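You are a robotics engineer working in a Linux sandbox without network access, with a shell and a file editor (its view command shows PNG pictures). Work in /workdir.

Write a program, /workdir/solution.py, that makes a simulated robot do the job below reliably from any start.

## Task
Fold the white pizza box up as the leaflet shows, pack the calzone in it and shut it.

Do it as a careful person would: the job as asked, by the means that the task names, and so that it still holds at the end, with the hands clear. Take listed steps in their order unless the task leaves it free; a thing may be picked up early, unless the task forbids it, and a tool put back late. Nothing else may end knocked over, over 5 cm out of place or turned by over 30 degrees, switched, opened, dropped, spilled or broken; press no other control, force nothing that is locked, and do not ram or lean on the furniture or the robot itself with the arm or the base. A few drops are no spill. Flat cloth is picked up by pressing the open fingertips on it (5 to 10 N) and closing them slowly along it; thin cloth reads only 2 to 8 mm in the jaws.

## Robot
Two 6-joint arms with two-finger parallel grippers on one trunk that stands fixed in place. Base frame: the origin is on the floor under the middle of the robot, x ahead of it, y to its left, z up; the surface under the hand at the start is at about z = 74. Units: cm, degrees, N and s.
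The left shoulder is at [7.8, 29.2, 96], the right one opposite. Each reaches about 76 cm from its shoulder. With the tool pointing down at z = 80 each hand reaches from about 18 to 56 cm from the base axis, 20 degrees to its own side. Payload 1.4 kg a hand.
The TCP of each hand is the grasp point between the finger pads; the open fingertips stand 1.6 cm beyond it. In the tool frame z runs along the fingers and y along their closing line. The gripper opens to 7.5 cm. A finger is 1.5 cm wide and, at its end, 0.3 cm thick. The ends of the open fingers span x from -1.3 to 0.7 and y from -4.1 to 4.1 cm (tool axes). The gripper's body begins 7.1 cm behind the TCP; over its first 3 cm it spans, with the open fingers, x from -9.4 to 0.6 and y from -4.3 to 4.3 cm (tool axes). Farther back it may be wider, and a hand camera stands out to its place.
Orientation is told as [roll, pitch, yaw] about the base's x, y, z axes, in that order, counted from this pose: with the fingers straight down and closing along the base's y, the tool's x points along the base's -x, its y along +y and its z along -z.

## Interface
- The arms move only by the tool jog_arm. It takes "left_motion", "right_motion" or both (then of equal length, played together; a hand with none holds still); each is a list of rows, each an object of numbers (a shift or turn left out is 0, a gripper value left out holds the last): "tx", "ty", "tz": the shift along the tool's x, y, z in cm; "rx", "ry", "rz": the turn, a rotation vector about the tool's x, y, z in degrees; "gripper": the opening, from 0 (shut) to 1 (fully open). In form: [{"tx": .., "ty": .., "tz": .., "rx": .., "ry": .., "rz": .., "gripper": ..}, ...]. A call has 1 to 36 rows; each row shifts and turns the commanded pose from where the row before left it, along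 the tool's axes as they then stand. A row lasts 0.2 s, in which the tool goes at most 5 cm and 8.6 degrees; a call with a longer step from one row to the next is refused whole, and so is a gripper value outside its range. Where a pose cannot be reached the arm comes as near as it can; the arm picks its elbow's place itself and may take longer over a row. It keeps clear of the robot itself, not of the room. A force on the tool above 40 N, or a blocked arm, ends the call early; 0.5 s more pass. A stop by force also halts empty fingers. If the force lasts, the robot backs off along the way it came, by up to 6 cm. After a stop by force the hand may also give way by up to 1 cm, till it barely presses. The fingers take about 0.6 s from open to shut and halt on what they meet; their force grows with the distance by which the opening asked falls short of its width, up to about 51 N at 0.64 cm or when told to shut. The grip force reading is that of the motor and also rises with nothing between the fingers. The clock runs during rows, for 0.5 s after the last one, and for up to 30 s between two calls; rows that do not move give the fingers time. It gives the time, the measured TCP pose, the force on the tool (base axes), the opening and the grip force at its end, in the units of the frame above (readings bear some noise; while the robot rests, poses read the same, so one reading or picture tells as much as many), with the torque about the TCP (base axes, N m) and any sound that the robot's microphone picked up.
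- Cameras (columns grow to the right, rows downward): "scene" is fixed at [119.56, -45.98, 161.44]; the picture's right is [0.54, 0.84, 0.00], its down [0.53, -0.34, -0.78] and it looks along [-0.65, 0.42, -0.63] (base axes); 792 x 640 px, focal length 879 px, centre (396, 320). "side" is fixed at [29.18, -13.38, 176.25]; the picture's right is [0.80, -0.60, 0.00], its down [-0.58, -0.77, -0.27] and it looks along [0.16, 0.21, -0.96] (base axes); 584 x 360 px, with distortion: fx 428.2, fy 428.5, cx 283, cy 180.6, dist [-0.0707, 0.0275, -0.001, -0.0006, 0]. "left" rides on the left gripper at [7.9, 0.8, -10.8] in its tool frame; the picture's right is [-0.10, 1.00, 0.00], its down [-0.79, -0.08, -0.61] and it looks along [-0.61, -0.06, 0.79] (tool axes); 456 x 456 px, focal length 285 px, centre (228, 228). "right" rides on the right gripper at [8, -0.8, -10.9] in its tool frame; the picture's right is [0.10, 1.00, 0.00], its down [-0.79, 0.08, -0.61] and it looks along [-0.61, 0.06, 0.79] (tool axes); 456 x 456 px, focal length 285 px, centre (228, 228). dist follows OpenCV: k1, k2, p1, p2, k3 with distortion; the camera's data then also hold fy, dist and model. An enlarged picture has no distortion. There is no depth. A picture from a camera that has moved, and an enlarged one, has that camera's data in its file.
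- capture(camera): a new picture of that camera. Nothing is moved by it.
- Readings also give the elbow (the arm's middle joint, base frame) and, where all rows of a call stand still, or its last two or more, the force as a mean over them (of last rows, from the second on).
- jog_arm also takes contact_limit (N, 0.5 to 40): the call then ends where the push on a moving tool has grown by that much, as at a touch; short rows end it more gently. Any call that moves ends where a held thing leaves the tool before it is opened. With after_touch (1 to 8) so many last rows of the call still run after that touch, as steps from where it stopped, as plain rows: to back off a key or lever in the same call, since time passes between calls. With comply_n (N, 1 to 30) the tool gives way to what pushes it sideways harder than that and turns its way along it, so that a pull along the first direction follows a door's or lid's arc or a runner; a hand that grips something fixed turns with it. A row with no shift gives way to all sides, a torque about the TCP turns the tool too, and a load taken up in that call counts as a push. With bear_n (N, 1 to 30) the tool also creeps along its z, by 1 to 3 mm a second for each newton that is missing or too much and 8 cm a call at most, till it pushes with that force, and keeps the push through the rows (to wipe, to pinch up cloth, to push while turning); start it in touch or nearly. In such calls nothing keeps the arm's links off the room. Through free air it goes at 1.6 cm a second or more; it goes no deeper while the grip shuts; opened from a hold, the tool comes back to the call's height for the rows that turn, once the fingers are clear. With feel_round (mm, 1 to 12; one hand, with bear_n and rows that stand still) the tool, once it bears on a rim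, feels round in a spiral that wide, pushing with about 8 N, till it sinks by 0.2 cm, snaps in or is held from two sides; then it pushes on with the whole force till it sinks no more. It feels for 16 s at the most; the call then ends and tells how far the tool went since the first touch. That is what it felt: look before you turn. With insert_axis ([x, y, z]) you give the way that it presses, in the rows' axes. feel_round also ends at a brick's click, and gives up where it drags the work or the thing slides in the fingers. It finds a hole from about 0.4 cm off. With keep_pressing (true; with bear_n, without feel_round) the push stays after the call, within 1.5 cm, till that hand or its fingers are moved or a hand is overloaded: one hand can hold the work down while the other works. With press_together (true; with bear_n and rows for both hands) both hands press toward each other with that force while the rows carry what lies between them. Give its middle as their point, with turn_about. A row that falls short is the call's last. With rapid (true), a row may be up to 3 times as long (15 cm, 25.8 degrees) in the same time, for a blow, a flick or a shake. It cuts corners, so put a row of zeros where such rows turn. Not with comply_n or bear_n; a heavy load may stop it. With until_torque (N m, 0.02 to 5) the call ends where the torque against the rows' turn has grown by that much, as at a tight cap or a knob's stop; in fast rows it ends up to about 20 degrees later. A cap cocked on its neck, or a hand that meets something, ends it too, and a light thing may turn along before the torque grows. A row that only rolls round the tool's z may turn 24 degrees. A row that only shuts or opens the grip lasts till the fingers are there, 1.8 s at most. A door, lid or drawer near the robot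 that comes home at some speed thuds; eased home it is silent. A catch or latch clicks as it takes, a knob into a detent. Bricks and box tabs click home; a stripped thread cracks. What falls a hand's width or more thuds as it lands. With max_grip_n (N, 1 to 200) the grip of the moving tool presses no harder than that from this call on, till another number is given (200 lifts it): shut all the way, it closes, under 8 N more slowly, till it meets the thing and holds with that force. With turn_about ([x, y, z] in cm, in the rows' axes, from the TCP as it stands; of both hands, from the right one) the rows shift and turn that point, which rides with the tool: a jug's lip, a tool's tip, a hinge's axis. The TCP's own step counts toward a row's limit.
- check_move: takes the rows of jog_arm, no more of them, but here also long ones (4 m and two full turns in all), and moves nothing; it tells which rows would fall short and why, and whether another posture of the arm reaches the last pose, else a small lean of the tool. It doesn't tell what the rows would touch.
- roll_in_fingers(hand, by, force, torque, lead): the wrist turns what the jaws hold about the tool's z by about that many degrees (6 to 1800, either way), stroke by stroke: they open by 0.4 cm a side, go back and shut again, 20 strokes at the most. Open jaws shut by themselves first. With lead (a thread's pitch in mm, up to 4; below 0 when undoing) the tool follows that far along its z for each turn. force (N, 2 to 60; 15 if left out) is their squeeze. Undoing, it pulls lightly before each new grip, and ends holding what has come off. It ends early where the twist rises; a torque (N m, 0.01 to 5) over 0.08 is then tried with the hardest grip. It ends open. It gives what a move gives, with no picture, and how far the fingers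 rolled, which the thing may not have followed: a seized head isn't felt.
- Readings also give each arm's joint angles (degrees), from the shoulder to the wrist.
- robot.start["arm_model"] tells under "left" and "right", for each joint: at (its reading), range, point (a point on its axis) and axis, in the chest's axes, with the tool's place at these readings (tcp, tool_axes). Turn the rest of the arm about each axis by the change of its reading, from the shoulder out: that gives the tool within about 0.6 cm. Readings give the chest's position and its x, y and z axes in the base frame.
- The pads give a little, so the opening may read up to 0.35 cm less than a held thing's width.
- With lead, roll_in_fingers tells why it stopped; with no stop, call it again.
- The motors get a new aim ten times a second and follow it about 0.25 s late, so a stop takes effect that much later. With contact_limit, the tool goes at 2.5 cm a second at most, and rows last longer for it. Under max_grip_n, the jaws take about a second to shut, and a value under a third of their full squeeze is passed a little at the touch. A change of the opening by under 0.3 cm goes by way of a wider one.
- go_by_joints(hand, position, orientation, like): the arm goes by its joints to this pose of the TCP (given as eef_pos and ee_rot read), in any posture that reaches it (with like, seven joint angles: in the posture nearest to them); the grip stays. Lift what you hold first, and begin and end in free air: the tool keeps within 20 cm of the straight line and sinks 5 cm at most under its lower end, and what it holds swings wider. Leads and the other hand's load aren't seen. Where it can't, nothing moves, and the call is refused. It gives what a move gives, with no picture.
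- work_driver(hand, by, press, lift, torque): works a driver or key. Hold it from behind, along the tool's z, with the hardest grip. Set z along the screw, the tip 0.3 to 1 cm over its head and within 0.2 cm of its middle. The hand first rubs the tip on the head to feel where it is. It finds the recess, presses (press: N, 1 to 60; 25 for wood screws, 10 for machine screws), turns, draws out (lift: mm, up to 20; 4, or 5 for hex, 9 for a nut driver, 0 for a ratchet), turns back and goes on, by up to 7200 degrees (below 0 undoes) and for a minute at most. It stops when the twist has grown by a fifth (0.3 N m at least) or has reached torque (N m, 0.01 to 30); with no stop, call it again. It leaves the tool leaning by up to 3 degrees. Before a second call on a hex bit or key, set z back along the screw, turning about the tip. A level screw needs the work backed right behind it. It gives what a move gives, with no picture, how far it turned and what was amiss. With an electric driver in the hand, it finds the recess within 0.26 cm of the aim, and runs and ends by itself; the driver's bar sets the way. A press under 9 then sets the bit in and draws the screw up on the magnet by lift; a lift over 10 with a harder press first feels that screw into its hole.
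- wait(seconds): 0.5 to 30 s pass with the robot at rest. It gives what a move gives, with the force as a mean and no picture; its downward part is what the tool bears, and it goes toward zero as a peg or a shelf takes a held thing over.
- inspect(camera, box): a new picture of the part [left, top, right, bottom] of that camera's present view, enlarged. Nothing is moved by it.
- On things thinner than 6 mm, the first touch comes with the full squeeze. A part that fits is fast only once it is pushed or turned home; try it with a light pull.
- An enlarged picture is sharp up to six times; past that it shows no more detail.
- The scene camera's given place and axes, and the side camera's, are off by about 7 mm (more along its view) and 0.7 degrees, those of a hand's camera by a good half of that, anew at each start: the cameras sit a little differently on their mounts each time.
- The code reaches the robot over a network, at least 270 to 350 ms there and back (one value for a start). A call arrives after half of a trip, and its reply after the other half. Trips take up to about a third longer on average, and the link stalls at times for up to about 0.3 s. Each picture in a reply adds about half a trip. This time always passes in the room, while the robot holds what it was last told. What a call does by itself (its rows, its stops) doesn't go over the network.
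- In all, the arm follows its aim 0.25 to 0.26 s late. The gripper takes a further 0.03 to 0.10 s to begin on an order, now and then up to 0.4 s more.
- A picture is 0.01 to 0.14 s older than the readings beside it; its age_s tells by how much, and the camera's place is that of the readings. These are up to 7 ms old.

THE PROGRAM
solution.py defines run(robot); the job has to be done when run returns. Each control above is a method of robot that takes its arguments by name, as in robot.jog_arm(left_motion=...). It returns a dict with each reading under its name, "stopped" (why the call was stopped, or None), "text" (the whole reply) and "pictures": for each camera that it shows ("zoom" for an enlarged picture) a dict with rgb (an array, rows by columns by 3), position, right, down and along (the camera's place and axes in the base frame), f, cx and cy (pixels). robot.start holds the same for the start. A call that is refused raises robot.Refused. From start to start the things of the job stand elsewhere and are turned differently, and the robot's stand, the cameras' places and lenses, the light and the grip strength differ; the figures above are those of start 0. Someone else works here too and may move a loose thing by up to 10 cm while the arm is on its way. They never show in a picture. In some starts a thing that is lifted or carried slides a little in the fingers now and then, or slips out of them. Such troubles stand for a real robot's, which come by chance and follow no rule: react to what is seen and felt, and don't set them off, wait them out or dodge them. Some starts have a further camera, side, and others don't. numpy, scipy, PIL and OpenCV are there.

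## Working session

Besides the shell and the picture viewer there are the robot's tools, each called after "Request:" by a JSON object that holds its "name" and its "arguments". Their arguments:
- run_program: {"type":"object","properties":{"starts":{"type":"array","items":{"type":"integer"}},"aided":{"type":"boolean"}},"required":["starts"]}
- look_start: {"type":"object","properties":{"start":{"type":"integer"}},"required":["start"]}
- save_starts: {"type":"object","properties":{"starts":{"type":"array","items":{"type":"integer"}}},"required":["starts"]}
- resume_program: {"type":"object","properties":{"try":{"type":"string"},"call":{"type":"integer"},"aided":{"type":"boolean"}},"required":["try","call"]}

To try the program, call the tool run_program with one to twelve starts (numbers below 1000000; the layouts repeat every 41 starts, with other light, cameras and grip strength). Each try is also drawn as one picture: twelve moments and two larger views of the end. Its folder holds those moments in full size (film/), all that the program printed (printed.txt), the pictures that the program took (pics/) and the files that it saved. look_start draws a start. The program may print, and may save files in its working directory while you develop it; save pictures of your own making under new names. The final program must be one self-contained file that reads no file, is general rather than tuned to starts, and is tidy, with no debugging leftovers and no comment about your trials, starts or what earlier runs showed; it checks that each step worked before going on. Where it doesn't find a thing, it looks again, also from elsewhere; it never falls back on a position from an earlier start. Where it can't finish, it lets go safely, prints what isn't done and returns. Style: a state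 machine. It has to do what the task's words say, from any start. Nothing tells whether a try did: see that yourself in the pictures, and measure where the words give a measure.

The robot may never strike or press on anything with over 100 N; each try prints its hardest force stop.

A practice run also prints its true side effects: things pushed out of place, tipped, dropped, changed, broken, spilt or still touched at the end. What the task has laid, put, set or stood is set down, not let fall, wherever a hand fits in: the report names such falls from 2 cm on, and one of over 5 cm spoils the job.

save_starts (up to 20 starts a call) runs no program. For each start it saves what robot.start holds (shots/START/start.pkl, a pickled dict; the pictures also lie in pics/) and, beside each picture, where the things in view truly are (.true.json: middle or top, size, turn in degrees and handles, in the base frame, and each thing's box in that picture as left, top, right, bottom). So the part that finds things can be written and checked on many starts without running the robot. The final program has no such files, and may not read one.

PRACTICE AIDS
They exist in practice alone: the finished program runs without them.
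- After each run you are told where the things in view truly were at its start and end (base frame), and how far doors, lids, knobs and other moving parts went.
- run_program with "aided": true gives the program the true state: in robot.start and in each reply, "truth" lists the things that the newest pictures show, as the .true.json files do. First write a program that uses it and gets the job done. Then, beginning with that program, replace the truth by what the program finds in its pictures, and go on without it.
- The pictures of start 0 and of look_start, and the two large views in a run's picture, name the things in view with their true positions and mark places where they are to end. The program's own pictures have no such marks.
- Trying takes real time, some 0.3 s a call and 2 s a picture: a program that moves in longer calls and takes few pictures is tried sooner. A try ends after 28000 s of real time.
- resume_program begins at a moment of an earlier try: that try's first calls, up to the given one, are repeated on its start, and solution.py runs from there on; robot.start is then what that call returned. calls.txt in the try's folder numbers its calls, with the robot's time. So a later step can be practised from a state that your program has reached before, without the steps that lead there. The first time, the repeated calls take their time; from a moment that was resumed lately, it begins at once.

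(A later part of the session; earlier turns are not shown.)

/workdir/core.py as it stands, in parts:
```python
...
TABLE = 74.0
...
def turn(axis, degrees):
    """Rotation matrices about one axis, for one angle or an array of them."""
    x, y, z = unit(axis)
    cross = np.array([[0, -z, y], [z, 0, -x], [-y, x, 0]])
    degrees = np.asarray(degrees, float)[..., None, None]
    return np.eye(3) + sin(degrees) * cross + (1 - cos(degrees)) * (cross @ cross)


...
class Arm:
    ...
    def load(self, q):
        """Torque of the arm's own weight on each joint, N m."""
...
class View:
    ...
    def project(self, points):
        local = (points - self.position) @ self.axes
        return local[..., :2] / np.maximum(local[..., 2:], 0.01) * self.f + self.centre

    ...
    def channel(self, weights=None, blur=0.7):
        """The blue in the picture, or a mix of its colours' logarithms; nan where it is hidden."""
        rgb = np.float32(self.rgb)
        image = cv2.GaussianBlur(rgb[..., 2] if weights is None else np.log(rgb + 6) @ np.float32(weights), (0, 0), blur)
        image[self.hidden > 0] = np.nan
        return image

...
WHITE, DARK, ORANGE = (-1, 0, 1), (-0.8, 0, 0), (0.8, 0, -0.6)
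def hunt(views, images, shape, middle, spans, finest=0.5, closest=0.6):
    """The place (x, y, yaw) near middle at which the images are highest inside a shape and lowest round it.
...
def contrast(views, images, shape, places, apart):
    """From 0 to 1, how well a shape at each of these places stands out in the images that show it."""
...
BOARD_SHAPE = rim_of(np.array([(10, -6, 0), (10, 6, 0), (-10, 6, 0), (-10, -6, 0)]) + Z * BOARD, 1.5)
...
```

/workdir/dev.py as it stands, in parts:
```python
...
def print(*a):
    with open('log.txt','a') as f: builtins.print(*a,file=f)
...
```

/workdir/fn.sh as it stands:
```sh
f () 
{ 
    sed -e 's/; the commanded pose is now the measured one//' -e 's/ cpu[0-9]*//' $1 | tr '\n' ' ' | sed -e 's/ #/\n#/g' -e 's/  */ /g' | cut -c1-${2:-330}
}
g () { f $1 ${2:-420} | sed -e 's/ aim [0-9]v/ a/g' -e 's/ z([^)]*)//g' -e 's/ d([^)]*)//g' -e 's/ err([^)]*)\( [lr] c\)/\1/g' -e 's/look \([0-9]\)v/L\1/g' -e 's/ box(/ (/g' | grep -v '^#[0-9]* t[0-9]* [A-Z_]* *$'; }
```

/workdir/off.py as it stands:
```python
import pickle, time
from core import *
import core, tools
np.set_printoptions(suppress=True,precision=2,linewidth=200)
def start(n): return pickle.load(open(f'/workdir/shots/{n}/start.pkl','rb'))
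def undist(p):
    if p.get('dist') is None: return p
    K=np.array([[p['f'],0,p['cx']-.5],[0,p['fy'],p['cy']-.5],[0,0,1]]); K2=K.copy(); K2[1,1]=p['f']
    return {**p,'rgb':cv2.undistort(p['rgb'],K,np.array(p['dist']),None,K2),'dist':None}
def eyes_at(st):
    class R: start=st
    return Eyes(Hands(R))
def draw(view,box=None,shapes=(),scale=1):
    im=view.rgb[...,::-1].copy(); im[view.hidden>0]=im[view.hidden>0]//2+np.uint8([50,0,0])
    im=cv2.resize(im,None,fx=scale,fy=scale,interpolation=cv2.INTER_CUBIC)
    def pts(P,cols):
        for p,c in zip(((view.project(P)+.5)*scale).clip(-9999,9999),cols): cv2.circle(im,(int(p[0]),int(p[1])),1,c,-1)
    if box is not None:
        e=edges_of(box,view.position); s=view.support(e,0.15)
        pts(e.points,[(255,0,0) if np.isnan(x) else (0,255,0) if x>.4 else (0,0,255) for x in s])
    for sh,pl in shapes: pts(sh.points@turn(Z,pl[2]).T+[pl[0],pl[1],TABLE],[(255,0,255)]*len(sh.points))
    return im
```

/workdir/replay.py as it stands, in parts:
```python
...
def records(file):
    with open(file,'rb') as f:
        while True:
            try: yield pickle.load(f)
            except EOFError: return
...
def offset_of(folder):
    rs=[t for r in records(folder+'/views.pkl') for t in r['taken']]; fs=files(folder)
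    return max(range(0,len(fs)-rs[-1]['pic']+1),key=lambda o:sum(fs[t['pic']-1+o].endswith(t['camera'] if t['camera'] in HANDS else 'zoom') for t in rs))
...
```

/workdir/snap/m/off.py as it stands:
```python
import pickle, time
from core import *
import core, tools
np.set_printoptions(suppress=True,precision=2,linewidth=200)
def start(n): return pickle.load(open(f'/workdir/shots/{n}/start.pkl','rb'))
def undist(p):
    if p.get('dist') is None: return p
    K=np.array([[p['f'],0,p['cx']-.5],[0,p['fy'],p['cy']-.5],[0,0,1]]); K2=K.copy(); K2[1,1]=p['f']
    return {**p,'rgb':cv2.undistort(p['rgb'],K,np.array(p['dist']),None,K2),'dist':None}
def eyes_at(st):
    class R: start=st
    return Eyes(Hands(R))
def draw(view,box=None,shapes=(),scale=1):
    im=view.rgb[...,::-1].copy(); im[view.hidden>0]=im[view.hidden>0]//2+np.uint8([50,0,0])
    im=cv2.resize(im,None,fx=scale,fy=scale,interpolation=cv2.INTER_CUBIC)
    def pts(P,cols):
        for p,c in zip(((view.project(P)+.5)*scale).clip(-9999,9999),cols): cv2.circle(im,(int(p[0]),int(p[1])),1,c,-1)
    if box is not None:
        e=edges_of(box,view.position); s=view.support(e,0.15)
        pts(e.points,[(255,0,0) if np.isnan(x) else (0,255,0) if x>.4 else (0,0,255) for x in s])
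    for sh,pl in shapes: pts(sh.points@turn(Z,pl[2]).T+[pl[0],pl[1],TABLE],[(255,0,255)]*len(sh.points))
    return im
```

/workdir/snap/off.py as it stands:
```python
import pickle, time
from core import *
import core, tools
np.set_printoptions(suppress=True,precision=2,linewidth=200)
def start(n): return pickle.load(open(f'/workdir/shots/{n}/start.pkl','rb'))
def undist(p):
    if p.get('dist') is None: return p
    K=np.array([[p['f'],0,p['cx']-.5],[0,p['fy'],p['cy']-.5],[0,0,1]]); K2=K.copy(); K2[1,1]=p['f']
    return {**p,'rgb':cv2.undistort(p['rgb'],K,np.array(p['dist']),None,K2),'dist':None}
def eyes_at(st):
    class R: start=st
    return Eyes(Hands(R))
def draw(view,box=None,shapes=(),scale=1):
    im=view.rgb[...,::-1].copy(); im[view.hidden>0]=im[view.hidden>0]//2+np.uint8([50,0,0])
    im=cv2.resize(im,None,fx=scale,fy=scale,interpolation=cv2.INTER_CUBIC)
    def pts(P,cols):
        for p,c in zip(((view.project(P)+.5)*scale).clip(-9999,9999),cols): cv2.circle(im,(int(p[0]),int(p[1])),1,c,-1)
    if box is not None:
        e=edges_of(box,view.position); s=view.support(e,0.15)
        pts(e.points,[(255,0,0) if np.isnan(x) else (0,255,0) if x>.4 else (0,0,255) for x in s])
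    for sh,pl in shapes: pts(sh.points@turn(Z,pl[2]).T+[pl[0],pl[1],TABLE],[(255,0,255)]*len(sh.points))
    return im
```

```bash
cd /workdir; cat src/f_work.py
```

```text
# ---------------------------------------------------------------- working with one hand while the other holds

PIN_FORCE = 16.0
SLIDE_FORCE = 9.0
HOVER = 8.5
EASY, HARD = 5.5, 13
PARKING = np.array([(swing, -22, 100, 70, 90, 0) for swing in (0, 20, 40, 60, 80)], float)
# The box before a stroke, the ways to do it, the ways to hold the card down meanwhile, the panels that the
# fingers may touch, the room that those sweep, and the points under which the table has to be.
Stroke = namedtuple('Stroke', 'box ways pins touched swept borne near', defaults=[()])


def pin_ways(spots, costs):
    """Shut fingers come down on one of some spots of the card and press on it."""
    axes = attitudes((0, 20, 40), 8, 6)
    tips = spots[:, None] + Z * bulge(axes, -Z)[:, None]
    tips = tips[:, :, None] + Z * np.array([HOVER, 3, 0, 0])[:, None]
    cost = np.asarray(costs)[:, None] + (lean_of(axes) / 35) ** 2
    return Ways(tips.reshape(-1, 4, 3), np.tile(axes, (len(spots), 1, 1))[:, None], np.zeros(4),
                -Z * np.array([0, 0, 0, PIN_FORCE])[:, None], cost.ravel())


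def carry_ways(road, name, angle):
    """The jaws take a standing wall, hold it at an angle and draw the box along a road by it."""
    heights = np.r_[HOVER - 2.5, 0, 0, [0.4] * (len(road) - 1), 0, 0, HOVER - 2.5][:, None]
    gaps = np.r_[4, 4, [0] * (len(road) + 1), 3, 3]
    places, tilts, flips = np.array(list(itertools.product((0, -3.5, 3.5), range(-40, 41, 10), (1, -1)))).T[..., None]
    stops = [box.folded({name: angle}) for box in road[:1] * 2 + road + road[-1:] * 3]
    axes, shifts = (np.array(part) for part in zip(*(box.frame(name) for box in stops)))
    hinge, out = PANELS[name].hinge, PANELS[name].out
    along = np.cross(out, Z)
    tips = shifts + apply(axes, (hinge + out * 2.6 + along * places)[:, None]) + Z * heights
    axes = axes @ tool(along * sin(tilts) - out * cos(tilts), Z * flips)[:, None]
    return Ways(tips, axes, gaps, np.zeros((len(stops), 3)), ((places / 5) ** 2 + (tilts / 35) ** 2)[:, 0])


class Bench:
    """Both arms at work on the box, among the things that are to stay as they are."""

    def __init__(self, hands):
        self.hands, self.arms = hands, hands.arms
        self.box = self.leaflet = self.board = self.home = self.edge = self.pin = None
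        self.contents, self.strokes = [], Counter()
        self.setbacks, self.random = 0, np.random.default_rng(0)

    def whims(self, count):
        """Random costs that make the choices differ after a setback."""
        return 0.7 * self.setbacks * self.random.random(count)

    @property
    def things(self):
        return leaflet_blocks(self.leaflet) + board_blocks(self.board)

    @property
    def displacement(self):
        """How far the serving board is from where it stood before it was slid aside."""
        return 0 if self.home is None else np.linalg.norm((self.board - self.home)[:2])

    def travel(self, hand, end, gap, grip=FULL_GRIP, polite=True, load=0.0):
        """Take a hand, and a load of some size, to a posture; the other makes way if it has to and can."""
        hands, arm, other = self.hands, self.arms[hand], OTHER[hand]
        card = [block._replace(half=block.half + load) for block in self.box.blocks()]

        def find(margin):
            return route(arm, hands.joints(hand), end, gap, self.things, card, hands.shells(other), margin)

        stops = find(3.0)
        if stops is None and polite and not (self.pin and self.pin.hand == other):
            self.park(other, arm.shells(np.linspace(hands.joints(hand), end, 6), gap), False)
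            stops = find(3.0)
        stops = stops or find(1.5) or find(0.3)
        if stops is None:
            raise Trouble(f'no clear way for the {hand} arm')
        path, last = [], hands.joints(hand)
        for stop in stops:
            count = int(np.abs(stop - last).max() / 3) + 2
            path += [Pose(*arm.pose(q), gap, NO_FORCE) for q in np.linspace(last, stop, count)[1:]]
            last = stop
        hands.settle(hand)
        hands.move(hand, thinned(path), 4.5, max_grip_n=grip)
        hands.settle(hand)

    def park(self, hand, shells, polite=True):
        """Draw an arm up and back, well clear of these shells of the other."""
        if self.pin and self.pin.hand == hand:
            self.unpin()
        arm, gap = self.arms[hand], self.hands.goal[hand].gap
        places = PARKING * [1 if hand == 'left' else -1, 1, 1, 1, 1, 1]
        room = np.minimum(arm_gap(arm.shells(places, gap)[:, None], shells).min(1) - 6,
                          clearance(arm.balls(places, gap), self.things, self.box.blocks()))
        place = places[np.argmax(np.minimum(room, 3) - np.abs(places[:, 0]) / 60)]
        if np.abs(self.hands.joints(hand) - place).max() > 8:
            self.travel(hand, place, gap, polite=polite)

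    def approach(self, plan):
        self.travel(plan.hand, plan.q[0], plan.path[0].gap)

    def on_table(self, points):
        """How far points lie inside the table's near edge."""
        return points @ self.edge[0] - self.edge[1]

    def roads(self):
        return Roads(self.box, self.leaflet, self.board, self.on_table)

    def choose(self, stroke):
        """The cost of a stroke, the best plan for it, and that for the hand that holds the card down."""
        best, card = (np.inf, None, None), stroke.box.blocks(stroke.touched)
        borne = self.on_table(stroke.borne).min(-1) > 1
        if not borne.any():
            return best
        ways = stroke.ways._replace(cost=np.where(borne, stroke.ways.cost + self.whims(len(stroke.ways.cost)), np.inf))
        if stroke.pins:
            tipping = (self.on_table(stroke.pins.tips[:, -1]) < 2) & (stroke.pins.forces[-1, 2] < 0)
            holds = stroke.pins._replace(cost=np.where(tipping, np.inf, stroke.pins.cost))
        for hand in HANDS:
            works = feasible(self.arms[hand], ways, self.things, card, stroke.swept, 30)
            if works and works[0].cost < best[0]:
                choice = (works[0].cost, works[0], None)
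                if stroke.pins:
                    pins = feasible(self.arms[OTHER[hand]], holds, self.things, stroke.near or stroke.box.blocks(), most=600)
                    moments = np.arange(len(stroke.pins.gaps) - len(stroke.ways.gaps), len(stroke.pins.gaps))
                    choice = best_pair(works, pins, np.maximum(moments, 3))
                best = min(best, choice, key=lambda choice: choice[0])
        return best

    def better_place(self, rate):
        """The best place for the box, by rate(box, limit) and the effort to take it there; None if it may stay."""
        best, goal = rate(self.box, np.inf), None
        if best < EASY:
            return None
        roads = self.roads()
        efforts = roads.efforts + self.whims(len(roads.efforts)) + np.maximum(-roads.room, 0) * 2 + 1
        tried = np.where(roads.efforts > 0, roads.apart(self.box), 0)
        for spacing in (0.75, 0.4):
            for k in np.argsort(efforts):
                if efforts[k] + 1 >= best:
                    break
                if tried[k] >= spacing:
                    tried = np.minimum(tried, roads.apart(roads.box(k)))
                    cost = rate(roads.box(k), best - efforts[k]) + efforts[k]
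                    if cost < best:
                        best, goal = cost, roads.box(k)
            if best > HARD and self.aside() is not None:
                raise Cramped('the serving board is in the way')
            if np.isfinite(best):
                return goal
        raise Trouble('there is no place for the box where the arms reach it')

    def rate(self, strokes, box, limit):
        """The cost of the hardest of these strokes on a box, as far as it is under the limit.

        Once it is packed, the box has to keep out of the serving board's way home.
        """
        if self.contents and self.home is not None and not self.board_passes(self.home, box.folded(SHUT)):
            return np.inf
        worst = 0
        for stroke in strokes:
            worst = max(worst, self.choose(stroke(box))[0])
            if worst >= limit:
                break
        return worst

    def carry_plans(self, road):
        """A plan for one hand to draw the box along a road by a standing wall."""
        plans = []
        for name in ('left side', 'right side', 'front wall'):
            if abs(self.box.angles[name] - 90) < 24:
                eared = all(self.box.angles[ear] > 60 for ear in carried_by(name)[1:])
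                ways = carry_ways(road, name, 89 if self.box.latched else 95 if eared else 84)
                ways = ways._replace(cost=ways.cost + self.whims(len(ways.cost)))
                plans += [plan for hand in HANDS for plan in feasible(self.arms[hand], ways, self.things, [])
                          if clears(plan, road[:1] * 2 + road[-1:] * 2, [name, 'wall top', 'inner wall'])]
        return sorted(plans, key=lambda plan: plan.cost)[:1]

    def make_way(self, plan):
        """Park the other arm if it is near the path of this plan."""
        if arm_gap(plan.shells, self.hands.shells(OTHER[plan.hand])).min() < 7:
            self.park(OTHER[plan.hand], plan.shells)

    def slide_plans(self, road):
        """Plans for both hands to press on the card, well apart, and take it along a road."""
        stops = road[:1] * 3 + road + road[-1:] * 2
        heights = np.r_[HOVER, 3, [0] * (len(road) + 2), HOVER]
        forces = -Z * SLIDE_FORCE * np.r_[0, 0, 0, [1] * len(road), 0, 0][:, None]
        axes = attitudes((0, 20, 40), 8, 6)
        spots = np.array(list(itertools.product((-4.5, 0, 4.5), (-5, 0, 5))) + [
            (u, v) for v, name in ((-12, 'front wall'), (12, 'back wall')) for u in (-4, 4)
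            if abs(self.box.angles[name]) < 4])
        tracks = np.stack([box.at(*spots.T, CARD) for box in stops], 1)
        tracks = tracks[self.on_table(tracks).min(1) > 2]
        tips = (tracks + Z * heights[:, None])[:, None] + Z * bulge(axes, -Z)[:, None, None]
        ways = Ways(tips.reshape(-1, len(stops), 3), np.tile(axes, (len(tracks), 1, 1))[:, None], np.zeros(len(stops)),
                    forces, np.tile((lean_of(axes) / 35) ** 2, len(tracks)))
        plans = [[with_strain(plan) for plan in feasible(self.arms[hand], ways, self.things, [], most=150) if clears(plan, stops)]
                 for hand in HANDS]
        if not all(plans):
            return None
        left, right = (np.array([plan.balls[2, 0] for plan in side]) for side in plans)
        apart = np.linalg.norm(left[:, None] - right, axis=-1)
        cost, *pair = best_pair(*plans, np.arange(len(stops)), np.where(apart > 9, np.maximum(4 - apart / 4, 0) ** 2, np.inf))
        return pair if np.isfinite(cost) else None

    def board_passes(self, goal, box):
        """Whether the serving board can be slid straight to a place, past a box."""
        way = way_to(self.board, goal)
        rims = np.c_[way[:, :2], [TABLE] * len(way)][:, None] + (BOARD_SHAPE.points - Z) @ inverse(turn(Z, way[:, 2]))
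        room = np.min([self.on_table(rims), block_gap(rims, leaflet_blocks(self.leaflet) + box.blocks()),
                       floor_gap(rims, BEAM)], (0, 2))
        return room.min() >= min(room[0], 2)

    def drag_plans(self, goal):
        """Plans to slide the serving board to a place; the best comes first."""
        if not self.board_passes(goal, self.box):
            return []
        ways = drag_ways(way_to(self.board, goal))
        ways = ways._replace(cost=ways.cost + self.whims(len(ways.cost)))
        plans = [plan for arm in self.arms.values()
                 for plan in feasible(arm, ways, leaflet_blocks(self.leaflet), self.box.blocks(), most=20)]
        return sorted(map(with_strain, plans), key=lambda plan: plan.cost)

    def aside(self):
        """A place for the serving board that is out of the box's way but within easy reach, or None."""
        if self.strokes['board'] > 2 or self.displacement > 8:
            return None
        shifts = np.array([level(heading) * length for heading in range(0, 360, 20) for length in (12, 16, 20, 24)])
        gains = sum(np.linalg.norm((self.board + shifts - place)[:, :2], axis=1) - np.linalg.norm((self.board - place)[:2])
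                    for place in (self.box.middle, self.leaflet))
        for shift in shifts[np.argsort(-gains)][:(gains > 16).sum()]:
            goal = self.board + shift
            for plan in self.drag_plans(goal)[:1]:
                picks = feasible(plan.arm, pick_ways(Lie(np.r_[goal[:2], TABLE + BOARD], goal[2])), [], [], most=1)
                if picks and max(plan.cost, picks[0].cost) < 3:
                    return goal
        return None

    def unpin(self):
        if self.pin:
            pin, self.pin = self.pin, None
            if arm_gap(pin.shells, self.hands.shells(OTHER[pin.hand])).min() < ARM_ROOM:
                self.pin = pin
                self.park(OTHER[pin.hand], pin.shells)
                self.pin = None
            self.hands.play({pin.hand: pin.path[2::-1]})
            self.hands.settle(pin.hand)


def clears(plan, stops, touched=()):
    """Whether an arm that moves with the box from stop to stop is clear of its other panels, at both ends."""
    return all((block_gap(plan.balls[k], stops[k].blocks(touched)) - RADII).min() > 0.2 for k in (1, -2))


def with_drag(path):
    """A path for sliding, with the force that the table's friction takes."""
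    return [pose._replace(force=pose.force - unit(pose.tip - last.tip) * 0.5 * pose.force[2])
            for last, pose in zip(path, path[1:])]


def with_strain(plan):
    """A plan for sliding, with the cost of the strain that friction puts on the joints."""
    forces = [pose.force for pose in with_drag(plan.path[3:-2])]
    plan.cost += 0.4 * max(np.abs(plan.arm.strain(plan.q[4:-2], forces)).max() - 5, 0) ** 2
    return plan


def way_to(board, goal):
    """The serving board's places on its way to a goal."""
    return np.linspace(board, np.r_[goal[:2], board[2] + wrap(goal[2] - board[2], 180)], 7)


def thinned(path):
    """Every pose of a dense path that a row at full speed would end on."""
    kept = [path[0]]
    for pose, after in zip(path[1:], path[2:]):
        if Hands.rows_for(kept[-1], after, 4.5) > 1:
            kept.append(pose)
    return kept + path[-1:]
```

```bash
cd /workdir; cat > t60.py <<'E'
from replay import *
import core
for folder in sorted(glob.glob('runs/104_*')):
    try: rs=list(records(folder+'/views.pkl'))
    except FileNotFoundError: continue
    off=offset_of(folder); errors=None
    for r in rs:
        if 'errors' not in r: continue
        T=r['taken']; cams=[t['camera'] for t in T]
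        for i in range(len(T)):
            for n in (4,3):
                c=cams[i:i+n]
                if c==['scene','side','left','right'] or c==['scene','left','right']:
                    if any(t['blocks'] for t in T[i:i+n]): continue
                    e,views=load(folder,{**r,'taken':T[i:i+n]},off)
                    im=[v.channel(DARK,1.5) for v in views]
                    p,s=hunt(views,im,BOARD_SHAPE,np.array([55,-12,0.]),(30,30,90))
                    each=[contrast([v],[m],BOARD_SHAPE,p[None],0.6)[0] for v,m in zip(views,im)]
                    print(folder[-3:],r['kind'],T[i]['pic'],p.round(1),round(float(s),2),np.round(each,2))
E
python3 t60.py 2>&1 | tail -70
```

```text
255 calzone 315 [ 29.4 -21.  -88.1] 0.47 [0.07 0.47 0.   0.05]
255 calzone 330 [ 29.4 -23.7 -90. ] 0.55 [0.49 0.37 0.   0.  ]
287 calzone 252 [ 57.7  -8.  -76.9] 0.31 [-0.    0.33  0.24  0.18]
287 calzone 267 [ 57.7  -9.3 -84.4] 0.35 [0.17 0.31 0.22 0.35]
290 aim 110 [ 52.8 -13.4 -11.2] 0.56 [0.59 0.19 0.   0.64]
290 aim 114 [ 54.1 -13.4 -11.2] 0.47 [0.16 0.39 0.   0.22]
290 aim 134 [ 60.8 -28.2   7.5] 0.58 [0.52 0.25 0.   0.41]
290 calzone 285 [ 62.2 -28.2   9.4] 0.34 [0.02 0.42 0.01 0.  ]
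290 calzone 300 [ 62.2 -28.2   7.5] 0.36 [0.1  0.41 0.   0.  ]
290 look 318 [ 61.8 -28.2   9.4] 0.43 [0.29 0.34 0.   0.  ]
290 look 322 [ 60.8 -28.2   7.5] 0.48 [0.46 0.19 0.   0.44]
290 look 335 [ 54.6 -14.2  -9.4] 0.5 [0.12 0.47 0.   0.26]
291 calzone 270 [ 27.6 -20.1  88.1] 0.58 [0.49 0.11 0.29 0.  ]
291 calzone 277 [ 52.8 -17.8  48.8] 0.42 [0.13 0.04 0.   0.68]
291 calzone 292 [ 21.7 -20.1  90. ] 0.4 [0.4 0.  0.  0. ]
295 calzone 287 [ 61.3 -10.6  63.8] 0.48 [0.5  0.49 0.04 0.04]
295 calzone 302 [ 61.3 -10.6  63.8] 0.46 [0.47 0.45 0.07 0.  ]
297 aim 113 [47.4 -1.6 54.4] 0.4 [0.31 0.03 0.09 0.16]
297 aim 117 [46.9 -2.6 50.6] 0.46 [0.13 0.24 0.04 0.5 ]
297 aim 130 [ 60.4 -12.4  82.5] 0.62 [0.   0.43 0.   0.55]
297 calzone 301 [57.2 -7.  -3.8] 0.32 [0.1  0.14 0.26 0.1 ]
297 calzone 317 [ 37.9 -10.2 -65.6] 0.37 [0.23 0.13 0.   0.13]
297 look 345 [ 60.4 -12.  -93.8] 0.44 [0.   0.35 0.   0.33]
297 look 349 [ 60.4 -12.  -97.5] 0.64 [0.   0.32 0.   0.59]
297 look 372 [53.6 -6.2 61.9] 0.49 [0.33 0.27 0.   0.13]
297 look 376 [53.6 -6.6 61.9] 0.61 [0.19 0.33 0.   0.49]
297 look 389 [49.2 -2.1 54.4] 0.39 [ 0.23  0.19 -0.07  0.44]
297 look 405 [49.2 -1.6 56.2] 0.52 [0.42 0.5  0.34 0.2 ]
302 calzone 295 [ 52.3 -20.6  50.6] 0.59 [ 0.57  0.6  -0.02 -0.04]
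302 calzone 315 [ 52.3 -20.1  54.4] 0.51 [ 0.45  0.48 -0.01  0.  ]
304 aim 95 [ 55.4  -9.3 -41.2] 0.52 [0.42 0.36 0.53 0.01]
304 aim 99 [ 55.   -9.3 -39.4] 0.52 [0.29 0.41 0.33 0.58]
304 aim 116 [ 65.8 -27.8 -46.9] 0.5 [0.25 0.31 0.3  0.47]
304 calzone 261 [ 43.3 -43.5  45. ] 0.45 [0.28 0.34 0.24 0.  ]
304 calzone 278 [ 43.3 -42.6  46.9] 0.4 [0.35 0.31 0.   0.01]
305 calzone 240 [ 47.8 -21.4 -50.6] 0.48 [0.29 0.15 0.34 0.03]
305 calzone 256 [ 46.9 -21.4 -54.4] 0.51 [0.38 0.09 0.   0.25]
307 aim 93 [ 61.3   7.8 -16.9] 0.6 [0.49 0.57 0.   0.07]
307 aim 97 [ 61.3   7.8 -16.9] 0.51 [ 0.4   0.59  0.42 -0.03]
307 aim 113 [58.6 -2.6  3.8] 0.61 [0.29 0.57 0.43 0.34]
307 calzone 279 [58.6 -2.1  3.8] 0.49 [0.46 0.31 0.   0.39]
307 calzone 294 [58.6 -2.6  3.8] 0.49 [0.38 0.46 0.   0.36]
307 look 312 [58.6 -2.6  3.8] 0.45 [0.42 0.52 0.06 0.27]
307 look 316 [57.7 -2.6  1.9] 0.41 [0.29 0.22 0.17 0.45]
307 look 332 [ 30.2 -11.1 -18.8] 0.42 [0.05 0.43 0.09 0.  ]
307 look 340 [ 30.2 -11.1 -18.8] 0.42 [0.05 0.43 0.09 0.  ]
307 look 348 [ 30.2 -11.1 -18.8] 0.42 [0.04 0.44 0.09 0.  ]
307 look 356 [ 30.2 -11.1 -18.8] 0.42 [0.05 0.43 0.09 0.  ]
315 calzone 247 [ 67.6   8.2 -39.4] 0.58 [0.66 0.58 0.42 0.12]
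315 calzone 262 [ 67.6   8.2 -37.5] 0.53 [0.55 0.49 0.02 0.02]
```

```bash
cd /workdir; cat > t61.py <<'E'
from replay import *
tiles=[]
for run,pic in (('307',332),('255',330),('291',270),('297',317),('304',278)):
    folder=f'runs/104_start{run}'; off=offset_of(folder)
    for r in records(folder+'/views.pkl'):
        T=r['taken']; k=[i for i,t in enumerate(T) if t['pic']==pic]
        if k:
            e,views=load(folder,{**r,'taken':T[k[0]:k[0]+2]},off)
            im=[v.channel(DARK,1.5) for v in views]
            p,s=hunt(views,im,BOARD_SHAPE,np.array([55,-12,0.]),(30,30,90))
            row=[]
            for v in views:
                a=v.rgb.copy(); a[v.hidden>0]=a[v.hidden>0]*0.6+np.array([0,0,100]); 
                for q in v.project(BOARD_SHAPE.points@turn(Z,p[2]).T+np.r_[p[:2],TABLE]): cv2.circle(a,tuple(int(x) for x in q),2,(255,0,0),-1)
                row.append(cv2.resize(a,(int(a.shape[1]*330/a.shape[0]),330)))
            tiles.append(np.hstack(row))
w=max(t.shape[1] for t in tiles); tiles=[np.pad(t,((0,0),(0,w-t.shape[1]),(0,0))) for t in tiles]+[np.zeros((330,w,3),np.uint8)]
Image.fromarray(np.hstack([np.vstack(tiles[:3]),np.vstack(tiles[3:])])).save('v/b.png')
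E
python3 t61.py
```

```text
(no output)
```

View /workdir/v/b.png

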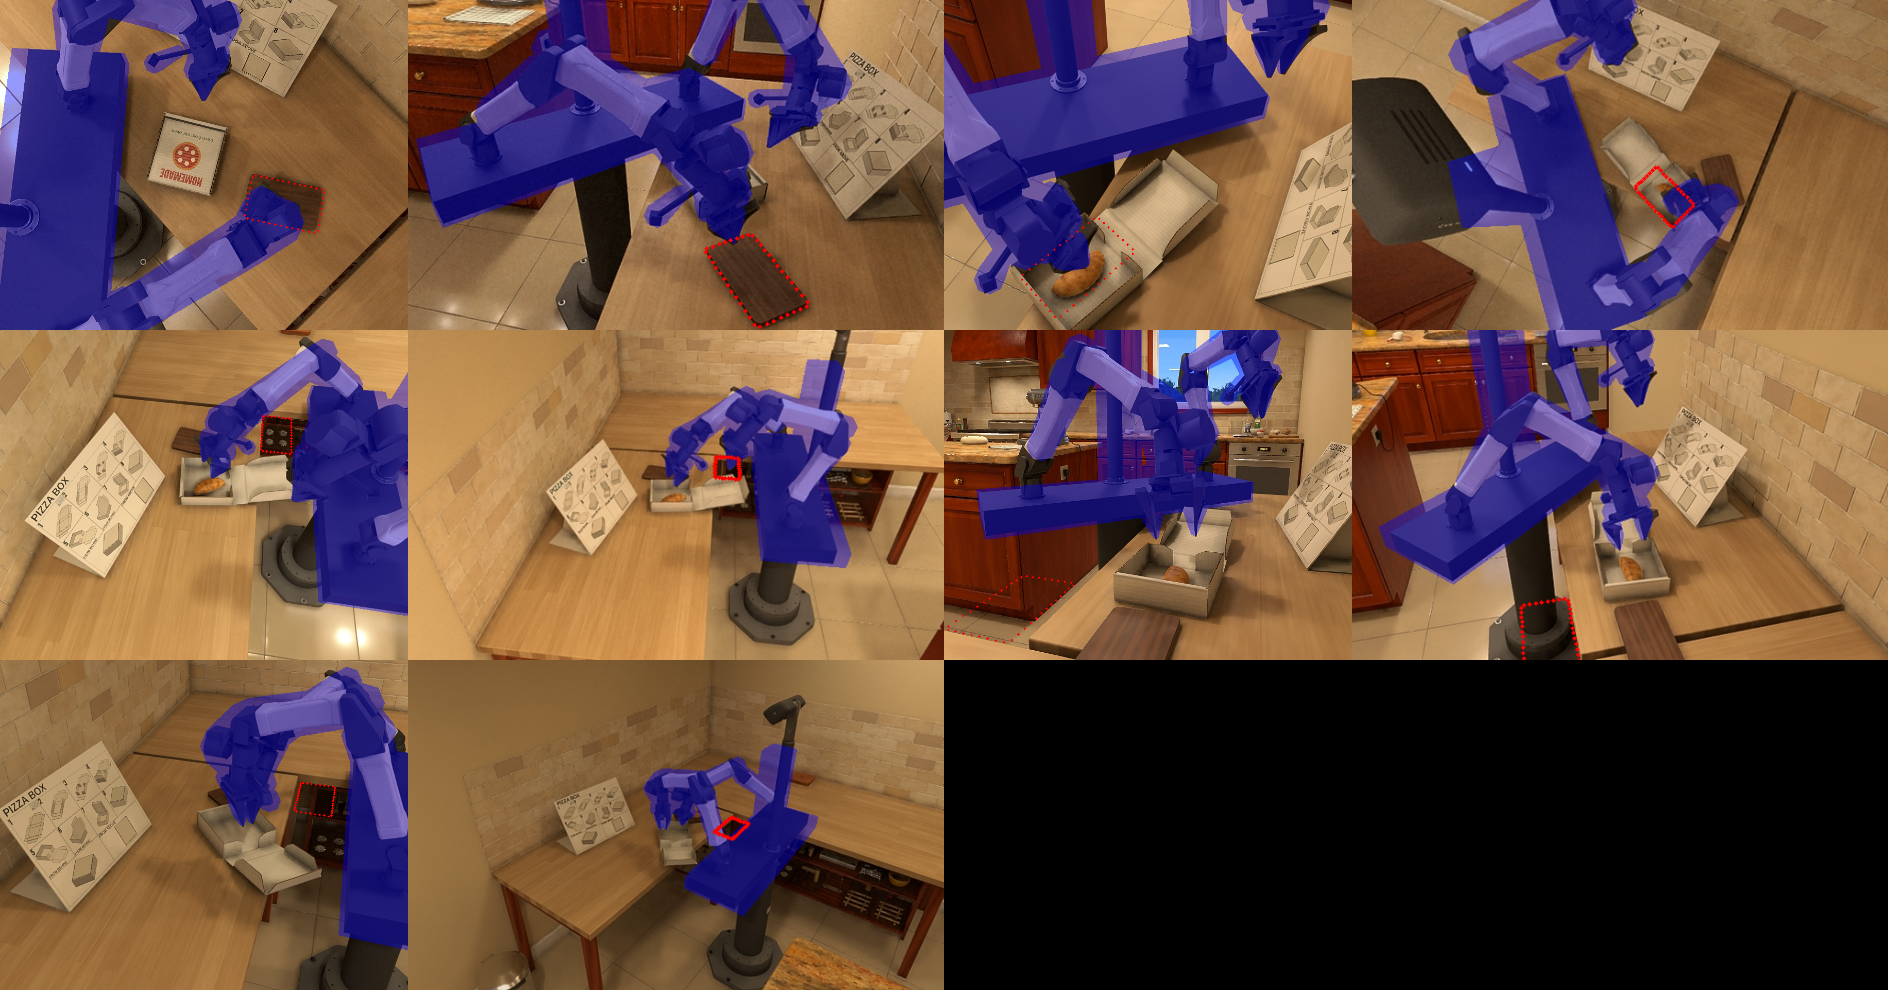

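```bash
cd /workdir; t(){ echo "-- $1 $2"; awk -v a=$(($2-4)) -v b=$2 '$1>=a && $1<=b' runs/104_start$1/trace.txt | cut -c1-215; }; t 287 50; t 291 113; t 302 155; t 304 68; t 255 279; t 295 193; t 304 635; . ./fn.sh; g runs/104_start291/log.txt 330 | sed -e "s/!! [0-9]* \['head pan, tilt: [^]]*\]'\]//g" | grep -A9 "FOLD_WINGS" | head -16; g runs/104_start295/log.txt 200 | grep SQUARE
```

```text
-- 287 50
47 slide l goal(4.5 5.0 3.6) lag(-0.0 0.1 0.1) rot(0 -0 -0) f(0 0 0) w0.00 r goal(-4.5 -5.0 3.5) lag(-0.4 0.1 -0.2) rot(0 0 0) f(0 0 0) w0.00 
48 slide l goal(4.5 5.0 0.6) lag(-0.0 -0.2 0.3) rot(-0 0 -0) f(0 0 -9) w0.00 r goal(-4.5 -5.0 0.5) lag(0.1 -0.2 0.2) rot(0 -0 -0) f(0 0 -9) w0.00 
49 slide l goal(3.8 6.9 0.6) lag(-0.1 -0.1 0.3) rot(-0 1 0) f(-2 4 -9) w0.00 r goal(-5.2 -3.1 0.5) lag(0.0 0.5 0.2) rot(0 1 -0) f(-2 4 -9) w0.00 
50 slide l goal(1.6 7.8 0.6) lag(-2.3 1.4 0.1) rot(2 0 -0) f(0 0 0) w0.00 r goal(-8.1 -1.6 0.5) lag(-3.9 2.4 -0.9) rot(1 4 0) f(0 0 0) w0.00 stopped in row 2 (left hand): the force on the tool passed its limit at 40
-- 291 113
109 slide l goal(-4.5 5.0 3.3) lag(-0.1 0.1 -0.0) rot(0 0 0) f(0 0 0) w0.00 r goal(3.9 -12.0 3.7) lag(-0.2 -0.4 -0.4) rot(-1 0 -0) f(0 0 0) w0.00 
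110 slide l goal(-4.5 5.0 0.3) lag(0.2 0.0 0.2) rot(0 -0 -0) f(0 0 -9) w0.00 r goal(3.9 -12.0 0.7) lag(0.2 0.2 0.4) rot(0 0 -1) f(0 0 -9) w0.00 
111 slide l goal(-3.8 3.0 0.3) lag(0.4 -0.4 0.2) rot(-0 0 -0) f(1 -4 -9) w0.00 r goal(5.8 -13.4 0.7) lag(0.5 -0.4 0.5) rot(-1 -0 -1) f(4 -3 -9) w0.00 
112 slide l goal(-3.8 3.0 0.3) lag(0.2 -0.4 0.1) rot(-0 -0 -0) f(2 -5 -9) w0.00 r goal(5.8 -13.4 0.7) lag(0.3 -0.3 0.6) rot(-1 -1 -1) f(4 -4 -9) w0.00 
113 slide l goal(-3.1 0.9 0.3) lag(-0.1 -0.5 -0.0) rot(-0 0 -0) f(0 0 0) w0.00 r goal(7.6 -14.8 0.7) lag(0.5 -1.1 -0.2) rot(-3 -1 -2) f(0 0 0) w0.00 stopped in row 2 (right hand): the arm was blocked (hand on someth
-- 302 155
151 slide l goal(-0.1 8.1 0.3) lag(0.2 -0.2 0.2) rot(-0 -1 0) f(-5 -2 -9) w0.00 r goal(-1.0 -10.9 0.5) lag(0.1 0.0 0.5) rot(-1 0 0) f(5 -2 -9) w0.00 
152 slide l goal(-1.0 8.0 0.3) lag(-0.6 -0.3 0.2) rot(-0 1 -0) f(-4 -3 -9) w0.00 r goal(-0.5 -11.0 0.5) lag(0.4 -0.1 0.4) rot(-0 -1 -0) f(5 -2 -9) w0.00 
153 slide l goal(-1.0 8.0 0.3) lag(-0.5 -0.2 0.2) rot(-0 1 -0) f(-5 -3 -9) w0.00 r goal(-0.5 -11.0 0.5) lag(0.1 0.1 0.4) rot(-0 -1 -0) f(5 -2 -9) w0.00 
154 slide l goal(-1.0 8.0 0.3) lag(-0.5 -0.2 0.2) rot(-0 1 -0) f(-6 -3 -9) w0.00 r goal(-0.5 -11.0 0.5) lag(0.1 0.1 0.4) rot(-0 -1 -0) f(6 -1 -9) w0.00 
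155 slide l goal(-2.2 5.9 0.3) lag(-1.6 -1.4 -0.0) rot(0 1 -1) f(0 0 0) w0.00 r goal(-0.5 -13.0 0.5) lag(-0.0 -1.5 0.0) rot(-1 -0 -0) f(0 0 0) w0.00 stopped in row 2 (left hand): the force on the tool passed its lim
-- 304 68
66 slide l goal(4.6 -0.1 3.6) lag(0.1 -0.0 -0.2) rot(0 -0 0) f(0 0 0) w0.00 r goal(-3.9 -12.1 3.6) lag(-0.3 0.1 -0.2) rot(-0 0 0) f(0 0 0) w0.00 
67 slide l goal(4.6 -0.1 0.6) lag(-0.1 -0.4 0.2) rot(-0 0 -0) f(0 0 -9) w0.00 r goal(-3.9 -12.1 0.6) lag(0.3 -0.2 0.1) rot(-0 -1 0) f(0 0 -9) w0.00 
68 slide l goal(5.6 -2.1 0.6) lag(0.8 -1.7 -0.1) rot(-0 -2 -0) f(0 0 0) w0.00 r goal(-3.7 -13.5 0.6) lag(0.3 -1.0 -0.1) rot(-0 -1 -0) f(0 0 0) w0.00 stopped in row 2 (left hand): the force on the tool passed its lim
-- 255 279
278 sweep r goal(-3.0 -0.0 3.5) lag(0.1 0.1 -0.1) rot(-0 0 -0) f(0 0 0) w0.00 
279 sweep r goal(-3.0 -0.0 0.5) lag(-0.1 0.2 -0.1) rot(1 0 0) f(0 0 0) w0.00 stopped in row 8 (right hand): the arm was blocked (hand on something outside); the commanded pose is now the measured one
-- 295 193
190 break_crease l goal(10.8 0.0 2.1) lag(-0.0 0.0 -0.6) rot(0 0 -0) f(0 0 0) w7.51 
191 break_crease l goal(10.8 0.0 0.1) lag(0.0 -0.0 0.4) rot(-1 0 -0) f(0 0 -21) w7.48 
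192 break_crease l goal(10.8 0.0 0.1) lag(-0.0 0.1 0.2) rot(1 -2 0) f(0 0 -21) w6.35 
193 break_crease l goal(9.8 0.0 2.8) lag(-0.9 -0.1 1.2) rot(-1 -19 -0) f(0 0 0) w5.71 stopped in row 7 (left hand): the force on the tool passed its limit at 40 N (the readings are from after the stop); the commande
-- 304 635
633 break_crease l goal(-9.6 24.5 2.1) lag(-0.3 0.2 -0.5) rot(0 0 -0) f(0 0 0) w7.49 
634 break_crease l goal(-9.6 24.5 0.1) lag(0.2 -0.1 0.1) rot(-0 -1 0) f(0 0 -18) w7.46 
635 break_crease l goal(-9.6 24.5 0.1) lag(0.2 0.0 -0.0) rot(0 2 0) f(0 0 0) w6.92 stopped in row 1 (left hand): the force on the tool passed its limit at 40 N (the readings are from after the stop); the commanded p
#611 t1265 FOLD_WINGS goal (64.2 6.3 47.7) 2s carry a l c1.3 L4 (63.6 6.2 47.1) goal (69.6 0.2 47.1) 1s carry a l c1.9 L4 (67.6 2.6 47.0) Trouble while folding the wings of the lid: the arms cannot move the box from there
#632 t1318 RECOVER L4 (67.6 2.6 47.0) 
#636 t1318 FOLD_WINGS goal (69.6 -1.4 63.0) 0s carry a l c3.6 L4 Erbe-4 (67.6 0.9 55.0) Trouble while folding the wings of the lid: the arms cannot move the box from there
#645 t1334 RECOVER L4 Erbe-4 (67.7 0.9 55.1) 
#649 t1334 FOLD_WINGS a Erbe-4 l c0.8 L4 Erbe-4 (67.6 0.8 55.4) llw=18
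#660 t1360 FOLD_WINGS a Erbe-4 l c0.2 L4 Erbe-4 (67.7 0.8 54.0) llw=34
#671 t1384 FOLD_WINGS a Erbe-4 l c0.3 a r c0.3 L4 (67.7 0.7 54.0) llw=56
#709 t1458 FOLD_WINGS a l c0.3 a r c0.3 L4 (67.7 0.8 53.9) llw=96
#742 t1524 FOLD_WINGS a l c0.6 L4 (67.8 1.0 53.6) rlw=22
#754 t1551 FOLD_WINGS goal (67.8 1.0 73.6) 1s carry a l c3.6 L4 (67.4 0.6 57.1) Trouble while folding the wings of the lid: the arms cannot move the box from there
#763 t1567 RECOVER L4 (67.4 0.6 57.1) 
#768 t1572 FOLD_WINGS a r c2.4 a l c0.9 L4 err(-0.1 0.0 -0.9) (67.4 0.4 56.8) lf=58 rlw=94
#801 t1651 RAISE_LID goal (49.4 6.4 40.8) 5s carry a l c3.5 L4 (49.3 6.7 41.4) a r c0.9 a l c0.1 L4 (49.4 6.8 41.1) bw=14
#829 t1728 PACK board True [ 54.85 -8.6 -63.75] [53.8, -17.3, 76.7] calzone (18.3 13.3 74.0 21.6) ([53.8, -17.3, 76.7], -132.0) calzone None ([53.8, -17.3, 76.7], -132.0)
#838 t1741 PACK board True [ 53.05 -17.6 48.75] [53.8, -17.3, 76.7] calzone (53.6 -17.8 75.2 225.0) ([53.8, -17.3, 76.7], -132.0) calzone (53.8 -17.1 75.2 227.8) ([53.8, -17.3, 76.7], -132.0) calzone (53.7 -17.2 75.2 224.5) ([53.8, -17.3, 76.7], -132.0) L4 (49.4 6.8 41.1) 
#862 t1774 PACK board True [ 53.5 -15.8 43.12] [49.7, 6.9, 75.8] calzone (49.7 7.0 74.3 229.2) ([49.7, 6.9, 75.8], -133.0)
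#476 t958 SQUARE_SIDES a r c0.0 L4 (36.8 -5.5 -31.0) ls=70
#486 t974 SQUARE_SIDES a l c0.2 L4 (36.1 -5.2 -32.0) ls=70
#496 t991 SQUARE_SIDES a r c0.2 L4 (35.4 -5.0 -33.2) ls=70
#506 t1009 SQUARE_SIDES a l c0.3 L6 (33.4 -3.5 -32.5) ls=71
#518 t1028 SQUARE_SIDES a l c0.0 L4 (33.1 -3.4 -32.9) ls=70
#527 t1042 SQUARE_SIDES a l c0.2 L4 (32.7 -3.2 -33.5) ls=70
```

```bash
cd /workdir; grep break_crease runs/104_start262/trace.txt | cut -c1-150 | sed -n '1,12p;28,45p'; echo; grep break_crease runs/095_start262/trace.txt | cut -c1-150 | head -24; echo;  grep break_crease runs/095_start272/trace.txt | cut -c1-150 | head -8; grep -n "def break_crease" -A14 src_094/j_work.py
```

```text
45 break_crease l goal(3.0 -17.6 2.1) lag(-0.2 0.1 -0.2) rot(-0 0 0) f(0 0 0) w7.50 
46 break_crease l goal(3.0 -17.6 0.1) lag(0.1 -0.1 0.2) rot(-0 -0 0) f(0 0 -18) w7.48 
47 break_crease l goal(3.0 -17.6 0.1) lag(0.0 -0.1 0.2) rot(-2 0 0) f(0 0 -18) w6.34 
48 break_crease l goal(3.0 -16.6 2.8) lag(-0.0 -0.4 1.2) rot(-3 1 0) f(0 0 -18) w4.17 
49 break_crease l goal(3.0 -19.6 8.6) lag(0.2 -0.1 0.3) rot(-0 -0 0) f(0 0 0) w7.45 
56 break_crease l goal(3.0 -17.6 2.1) lag(-0.2 0.2 -0.3) rot(0 -0 -0) f(0 0 0) w7.45 
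57 break_crease l goal(3.0 -17.6 0.1) lag(0.2 -0.0 0.3) rot(1 -0 0) f(0 0 -21) w7.45 
58 break_crease l goal(3.0 -17.6 0.1) lag(0.0 -0.1 0.3) rot(-2 1 -0) f(0 0 -21) w6.66 
59 break_crease l goal(3.0 -16.6 2.8) lag(0.0 -0.5 1.0) rot(-2 1 0) f(0 0 -21) w4.51 
60 break_crease l goal(3.0 -19.6 8.6) lag(0.1 -0.3 0.2) rot(0 0 0) f(0 0 0) w7.50 
67 break_crease l goal(3.0 -17.6 2.1) lag(-0.1 0.1 -0.3) rot(0 0 -0) f(0 0 0) w7.50 
68 break_crease l goal(3.0 -17.6 0.1) lag(0.2 -0.0 0.4) rot(1 -1 0) f(0 0 -23) w7.46 
105 break_crease l goal(0.0 -17.5 0.2) lag(0.2 -0.3 0.4) rot(-2 -0 0) f(0 0 -23) w6.49 
106 break_crease l goal(0.0 -16.5 2.9) lag(0.0 -0.3 1.0) rot(-2 0 1) f(0 0 -23) w4.67 
107 break_crease l goal(0.0 -19.5 8.7) lag(0.2 -0.0 0.2) rot(0 -0 0) f(0 0 0) w7.46 
114 break_crease l goal(3.0 -17.5 2.3) lag(-0.2 -0.1 -0.4) rot(-0 1 -0) f(0 0 0) w7.46 
115 break_crease l goal(3.0 -17.5 0.3) lag(0.3 -0.0 0.3) rot(1 -1 0) f(0 0 -18) w7.45 
116 break_crease l goal(3.0 -17.5 0.3) lag(0.2 0.1 0.3) rot(-1 -0 1) f(0 0 -18) w6.26 
117 break_crease l goal(3.0 -16.5 3.0) lag(0.1 0.2 0.6) rot(-0 0 1) f(0 0 -18) w4.85 
118 break_crease l goal(3.0 -19.5 8.8) lag(0.1 -0.2 0.2) rot(0 -0 1) f(0 0 0) w7.46 

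45 break_crease l goal(3.0 -17.6 2.1) lag(-0.2 0.3 -0.1) rot(0 0 -0) f(0 0 0) w7.50 
46 break_crease l goal(3.0 -17.6 0.1) lag(0.1 0.1 0.4) rot(0 -1 0) f(0 0 -18) w7.48 
47 break_crease l goal(3.0 -16.6 2.8) lag(0.0 -0.3 1.2) rot(-2 1 0) f(0 0 -18) w4.18 
48 break_crease l goal(3.0 -19.6 8.6) lag(0.2 -0.1 0.3) rot(-0 -0 0) f(0 0 0) w7.50 
55 break_crease l goal(3.0 -17.5 2.1) lag(-0.2 -0.1 -0.5) rot(-0 0 -0) f(0 0 0) w7.50 
56 break_crease l goal(3.0 -17.5 0.1) lag(0.1 -0.1 0.3) rot(1 -0 0) f(0 0 -18) w7.50 
57 break_crease l goal(3.0 -16.6 2.8) lag(0.1 -1.2 2.3) rot(-4 1 0) f(0 0 -18) w1.02 
58 break_crease l goal(3.0 -19.5 8.6) lag(-0.0 -0.4 0.1) rot(0 -0 -0) f(0 0 0) w7.50 
65 break_crease l goal(3.0 -17.5 2.1) lag(-0.1 0.2 -0.7) rot(0 0 0) f(0 0 0) w7.50 
66 break_crease l goal(3.0 -17.5 0.1) lag(-0.0 -0.1 0.3) rot(1 -0 -0) f(0 0 -18) w7.48 
67 break_crease l goal(3.0 -16.6 2.8) lag(0.0 0.3 0.5) rot(0 1 0) f(0 0 0) w4.17 stopped in row 15 (left hand): the held thing left the tool; the comm
68 break_crease l goal(3.0 -16.6 2.8) lag(0.3 -1.4 2.6) rot(-6 0 -0) f(0 0 -18) w0.03 
69 break_crease l goal(3.0 -19.5 8.6) lag(0.1 -2.5 5.8) rot(45 -0 0) f(0 0 0) w7.40 out of reach
79 break_crease l goal(0.0 -17.5 2.1) lag(-0.4 0.2 -0.7) rot(-0 1 -0) f(0 0 0) w7.45 
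80 break_crease l goal(0.0 -17.5 0.1) lag(0.2 -0.0 0.3) rot(0 -0 1) f(0 0 -18) w7.41 
81 break_crease l goal(0.0 -16.6 2.8) lag(0.1 0.2 0.6) rot(-0 -0 1) f(0 0 -18) w4.22 
82 break_crease l goal(0.0 -19.5 8.6) lag(0.2 -0.1 0.3) rot(0 -1 1) f(0 0 0) w7.50 
89 break_crease l goal(-10.8 0.0 2.3) lag(-0.1 -0.2 -0.2) rot(-1 0 -0) f(0 0 0) w7.50 
90 break_crease l goal(-10.8 0.0 0.3) lag(0.1 -0.1 0.2) rot(-0 -1 -0) f(0 0 -18) w7.48 
91 break_crease l goal(-9.8 0.0 3.0) lag(-0.0 -0.1 1.3) rot(-1 1 -0) f(0 0 -18) w3.55 
92 break_crease l goal(-12.8 0.0 8.8) lag(0.1 0.1 0.2) rot(0 -1 0) f(0 0 0) w7.46 
151 break_crease l goal(-10.8 3.0 2.3) lag(-0.0 -0.2 -0.2) rot(-1 0 -0) f(0 0 0) w7.46 
152 break_crease l goal(-10.8 3.0 0.3) lag(0.3 0.1 0.2) rot(0 -1 -0) f(0 0 -18) w7.45 
153 break_crease l goal(-9.8 3.0 3.0) lag(-0.6 -0.1 1.9) rot(-1 2 -2) f(0 0 -18) w2.02 

44 break_crease r goal(-0.0 -17.6 2.4) lag(-0.2 -0.2 -0.3) rot(-0 0 -0) f(0 0 0) w7.50 
45 break_crease r goal(-0.0 -17.6 0.4) lag(0.4 0.1 0.2) rot(1 -1 -0) f(0 0 -18) w7.47 
46 break_crease r goal(-0.0 -16.6 3.1) lag(0.2 0.7 0.9) rot(-0 -0 1) f(0 0 -18) w4.62 
47 break_crease r goal(-0.0 -19.6 8.9) lag(0.0 0.1 0.7) rot(-0 -1 1) f(0 0 0) w7.48 
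54 break_crease r goal(-0.0 -17.5 2.3) lag(-0.3 0.1 -0.8) rot(-0 1 -0) f(0 0 0) w7.48 
55 break_crease r goal(-0.0 -17.5 0.3) lag(0.4 -0.0 0.1) rot(1 -1 -0) f(0 0 -18) w7.47 
56 break_crease r goal(-0.0 -16.6 3.0) lag(0.3 0.3 0.9) rot(-0 -1 1) f(0 0 -18) w4.35 
57 break_crease r goal(-0.0 -19.5 8.7) lag(-0.0 -0.3 0.8) rot(-0 -1 -0) f(0 0 0) w7.50 
206:    def break_crease(self, name):
207-        """Pinch a flat panel's edge up."""
208-        hands = self.hands
209-        hand, path, _ = self.begin(partial(pinch, name=name))
210-        self.come_down(hand, path)
211-        hands.move(hand, [path[2], path[3], path[3]], 1.0)
212-        hands.move(hand, [shut_jaws(pose) for pose in path[3:4] * 5 + path[4:8]], 1.5, max_grip_n=14)
213-        hands.move(hand, [path[7]._replace(force=path[7].force * 0.3)] * 5 + path[8:], 2.5, max_grip_n=FULL_GRIP)
214-        hands.settle(hand)
215-        self.look(self.box.folded({name: 22}), [name])
216-
217-    def sweep(self, stroke, name, hold, rest):
218-        """Fold a panel well past where it is to rest, hold it there, and let it spring back."""
219-        hands = self.hands
220-        hand, path, _ = self.begin(stroke)
```

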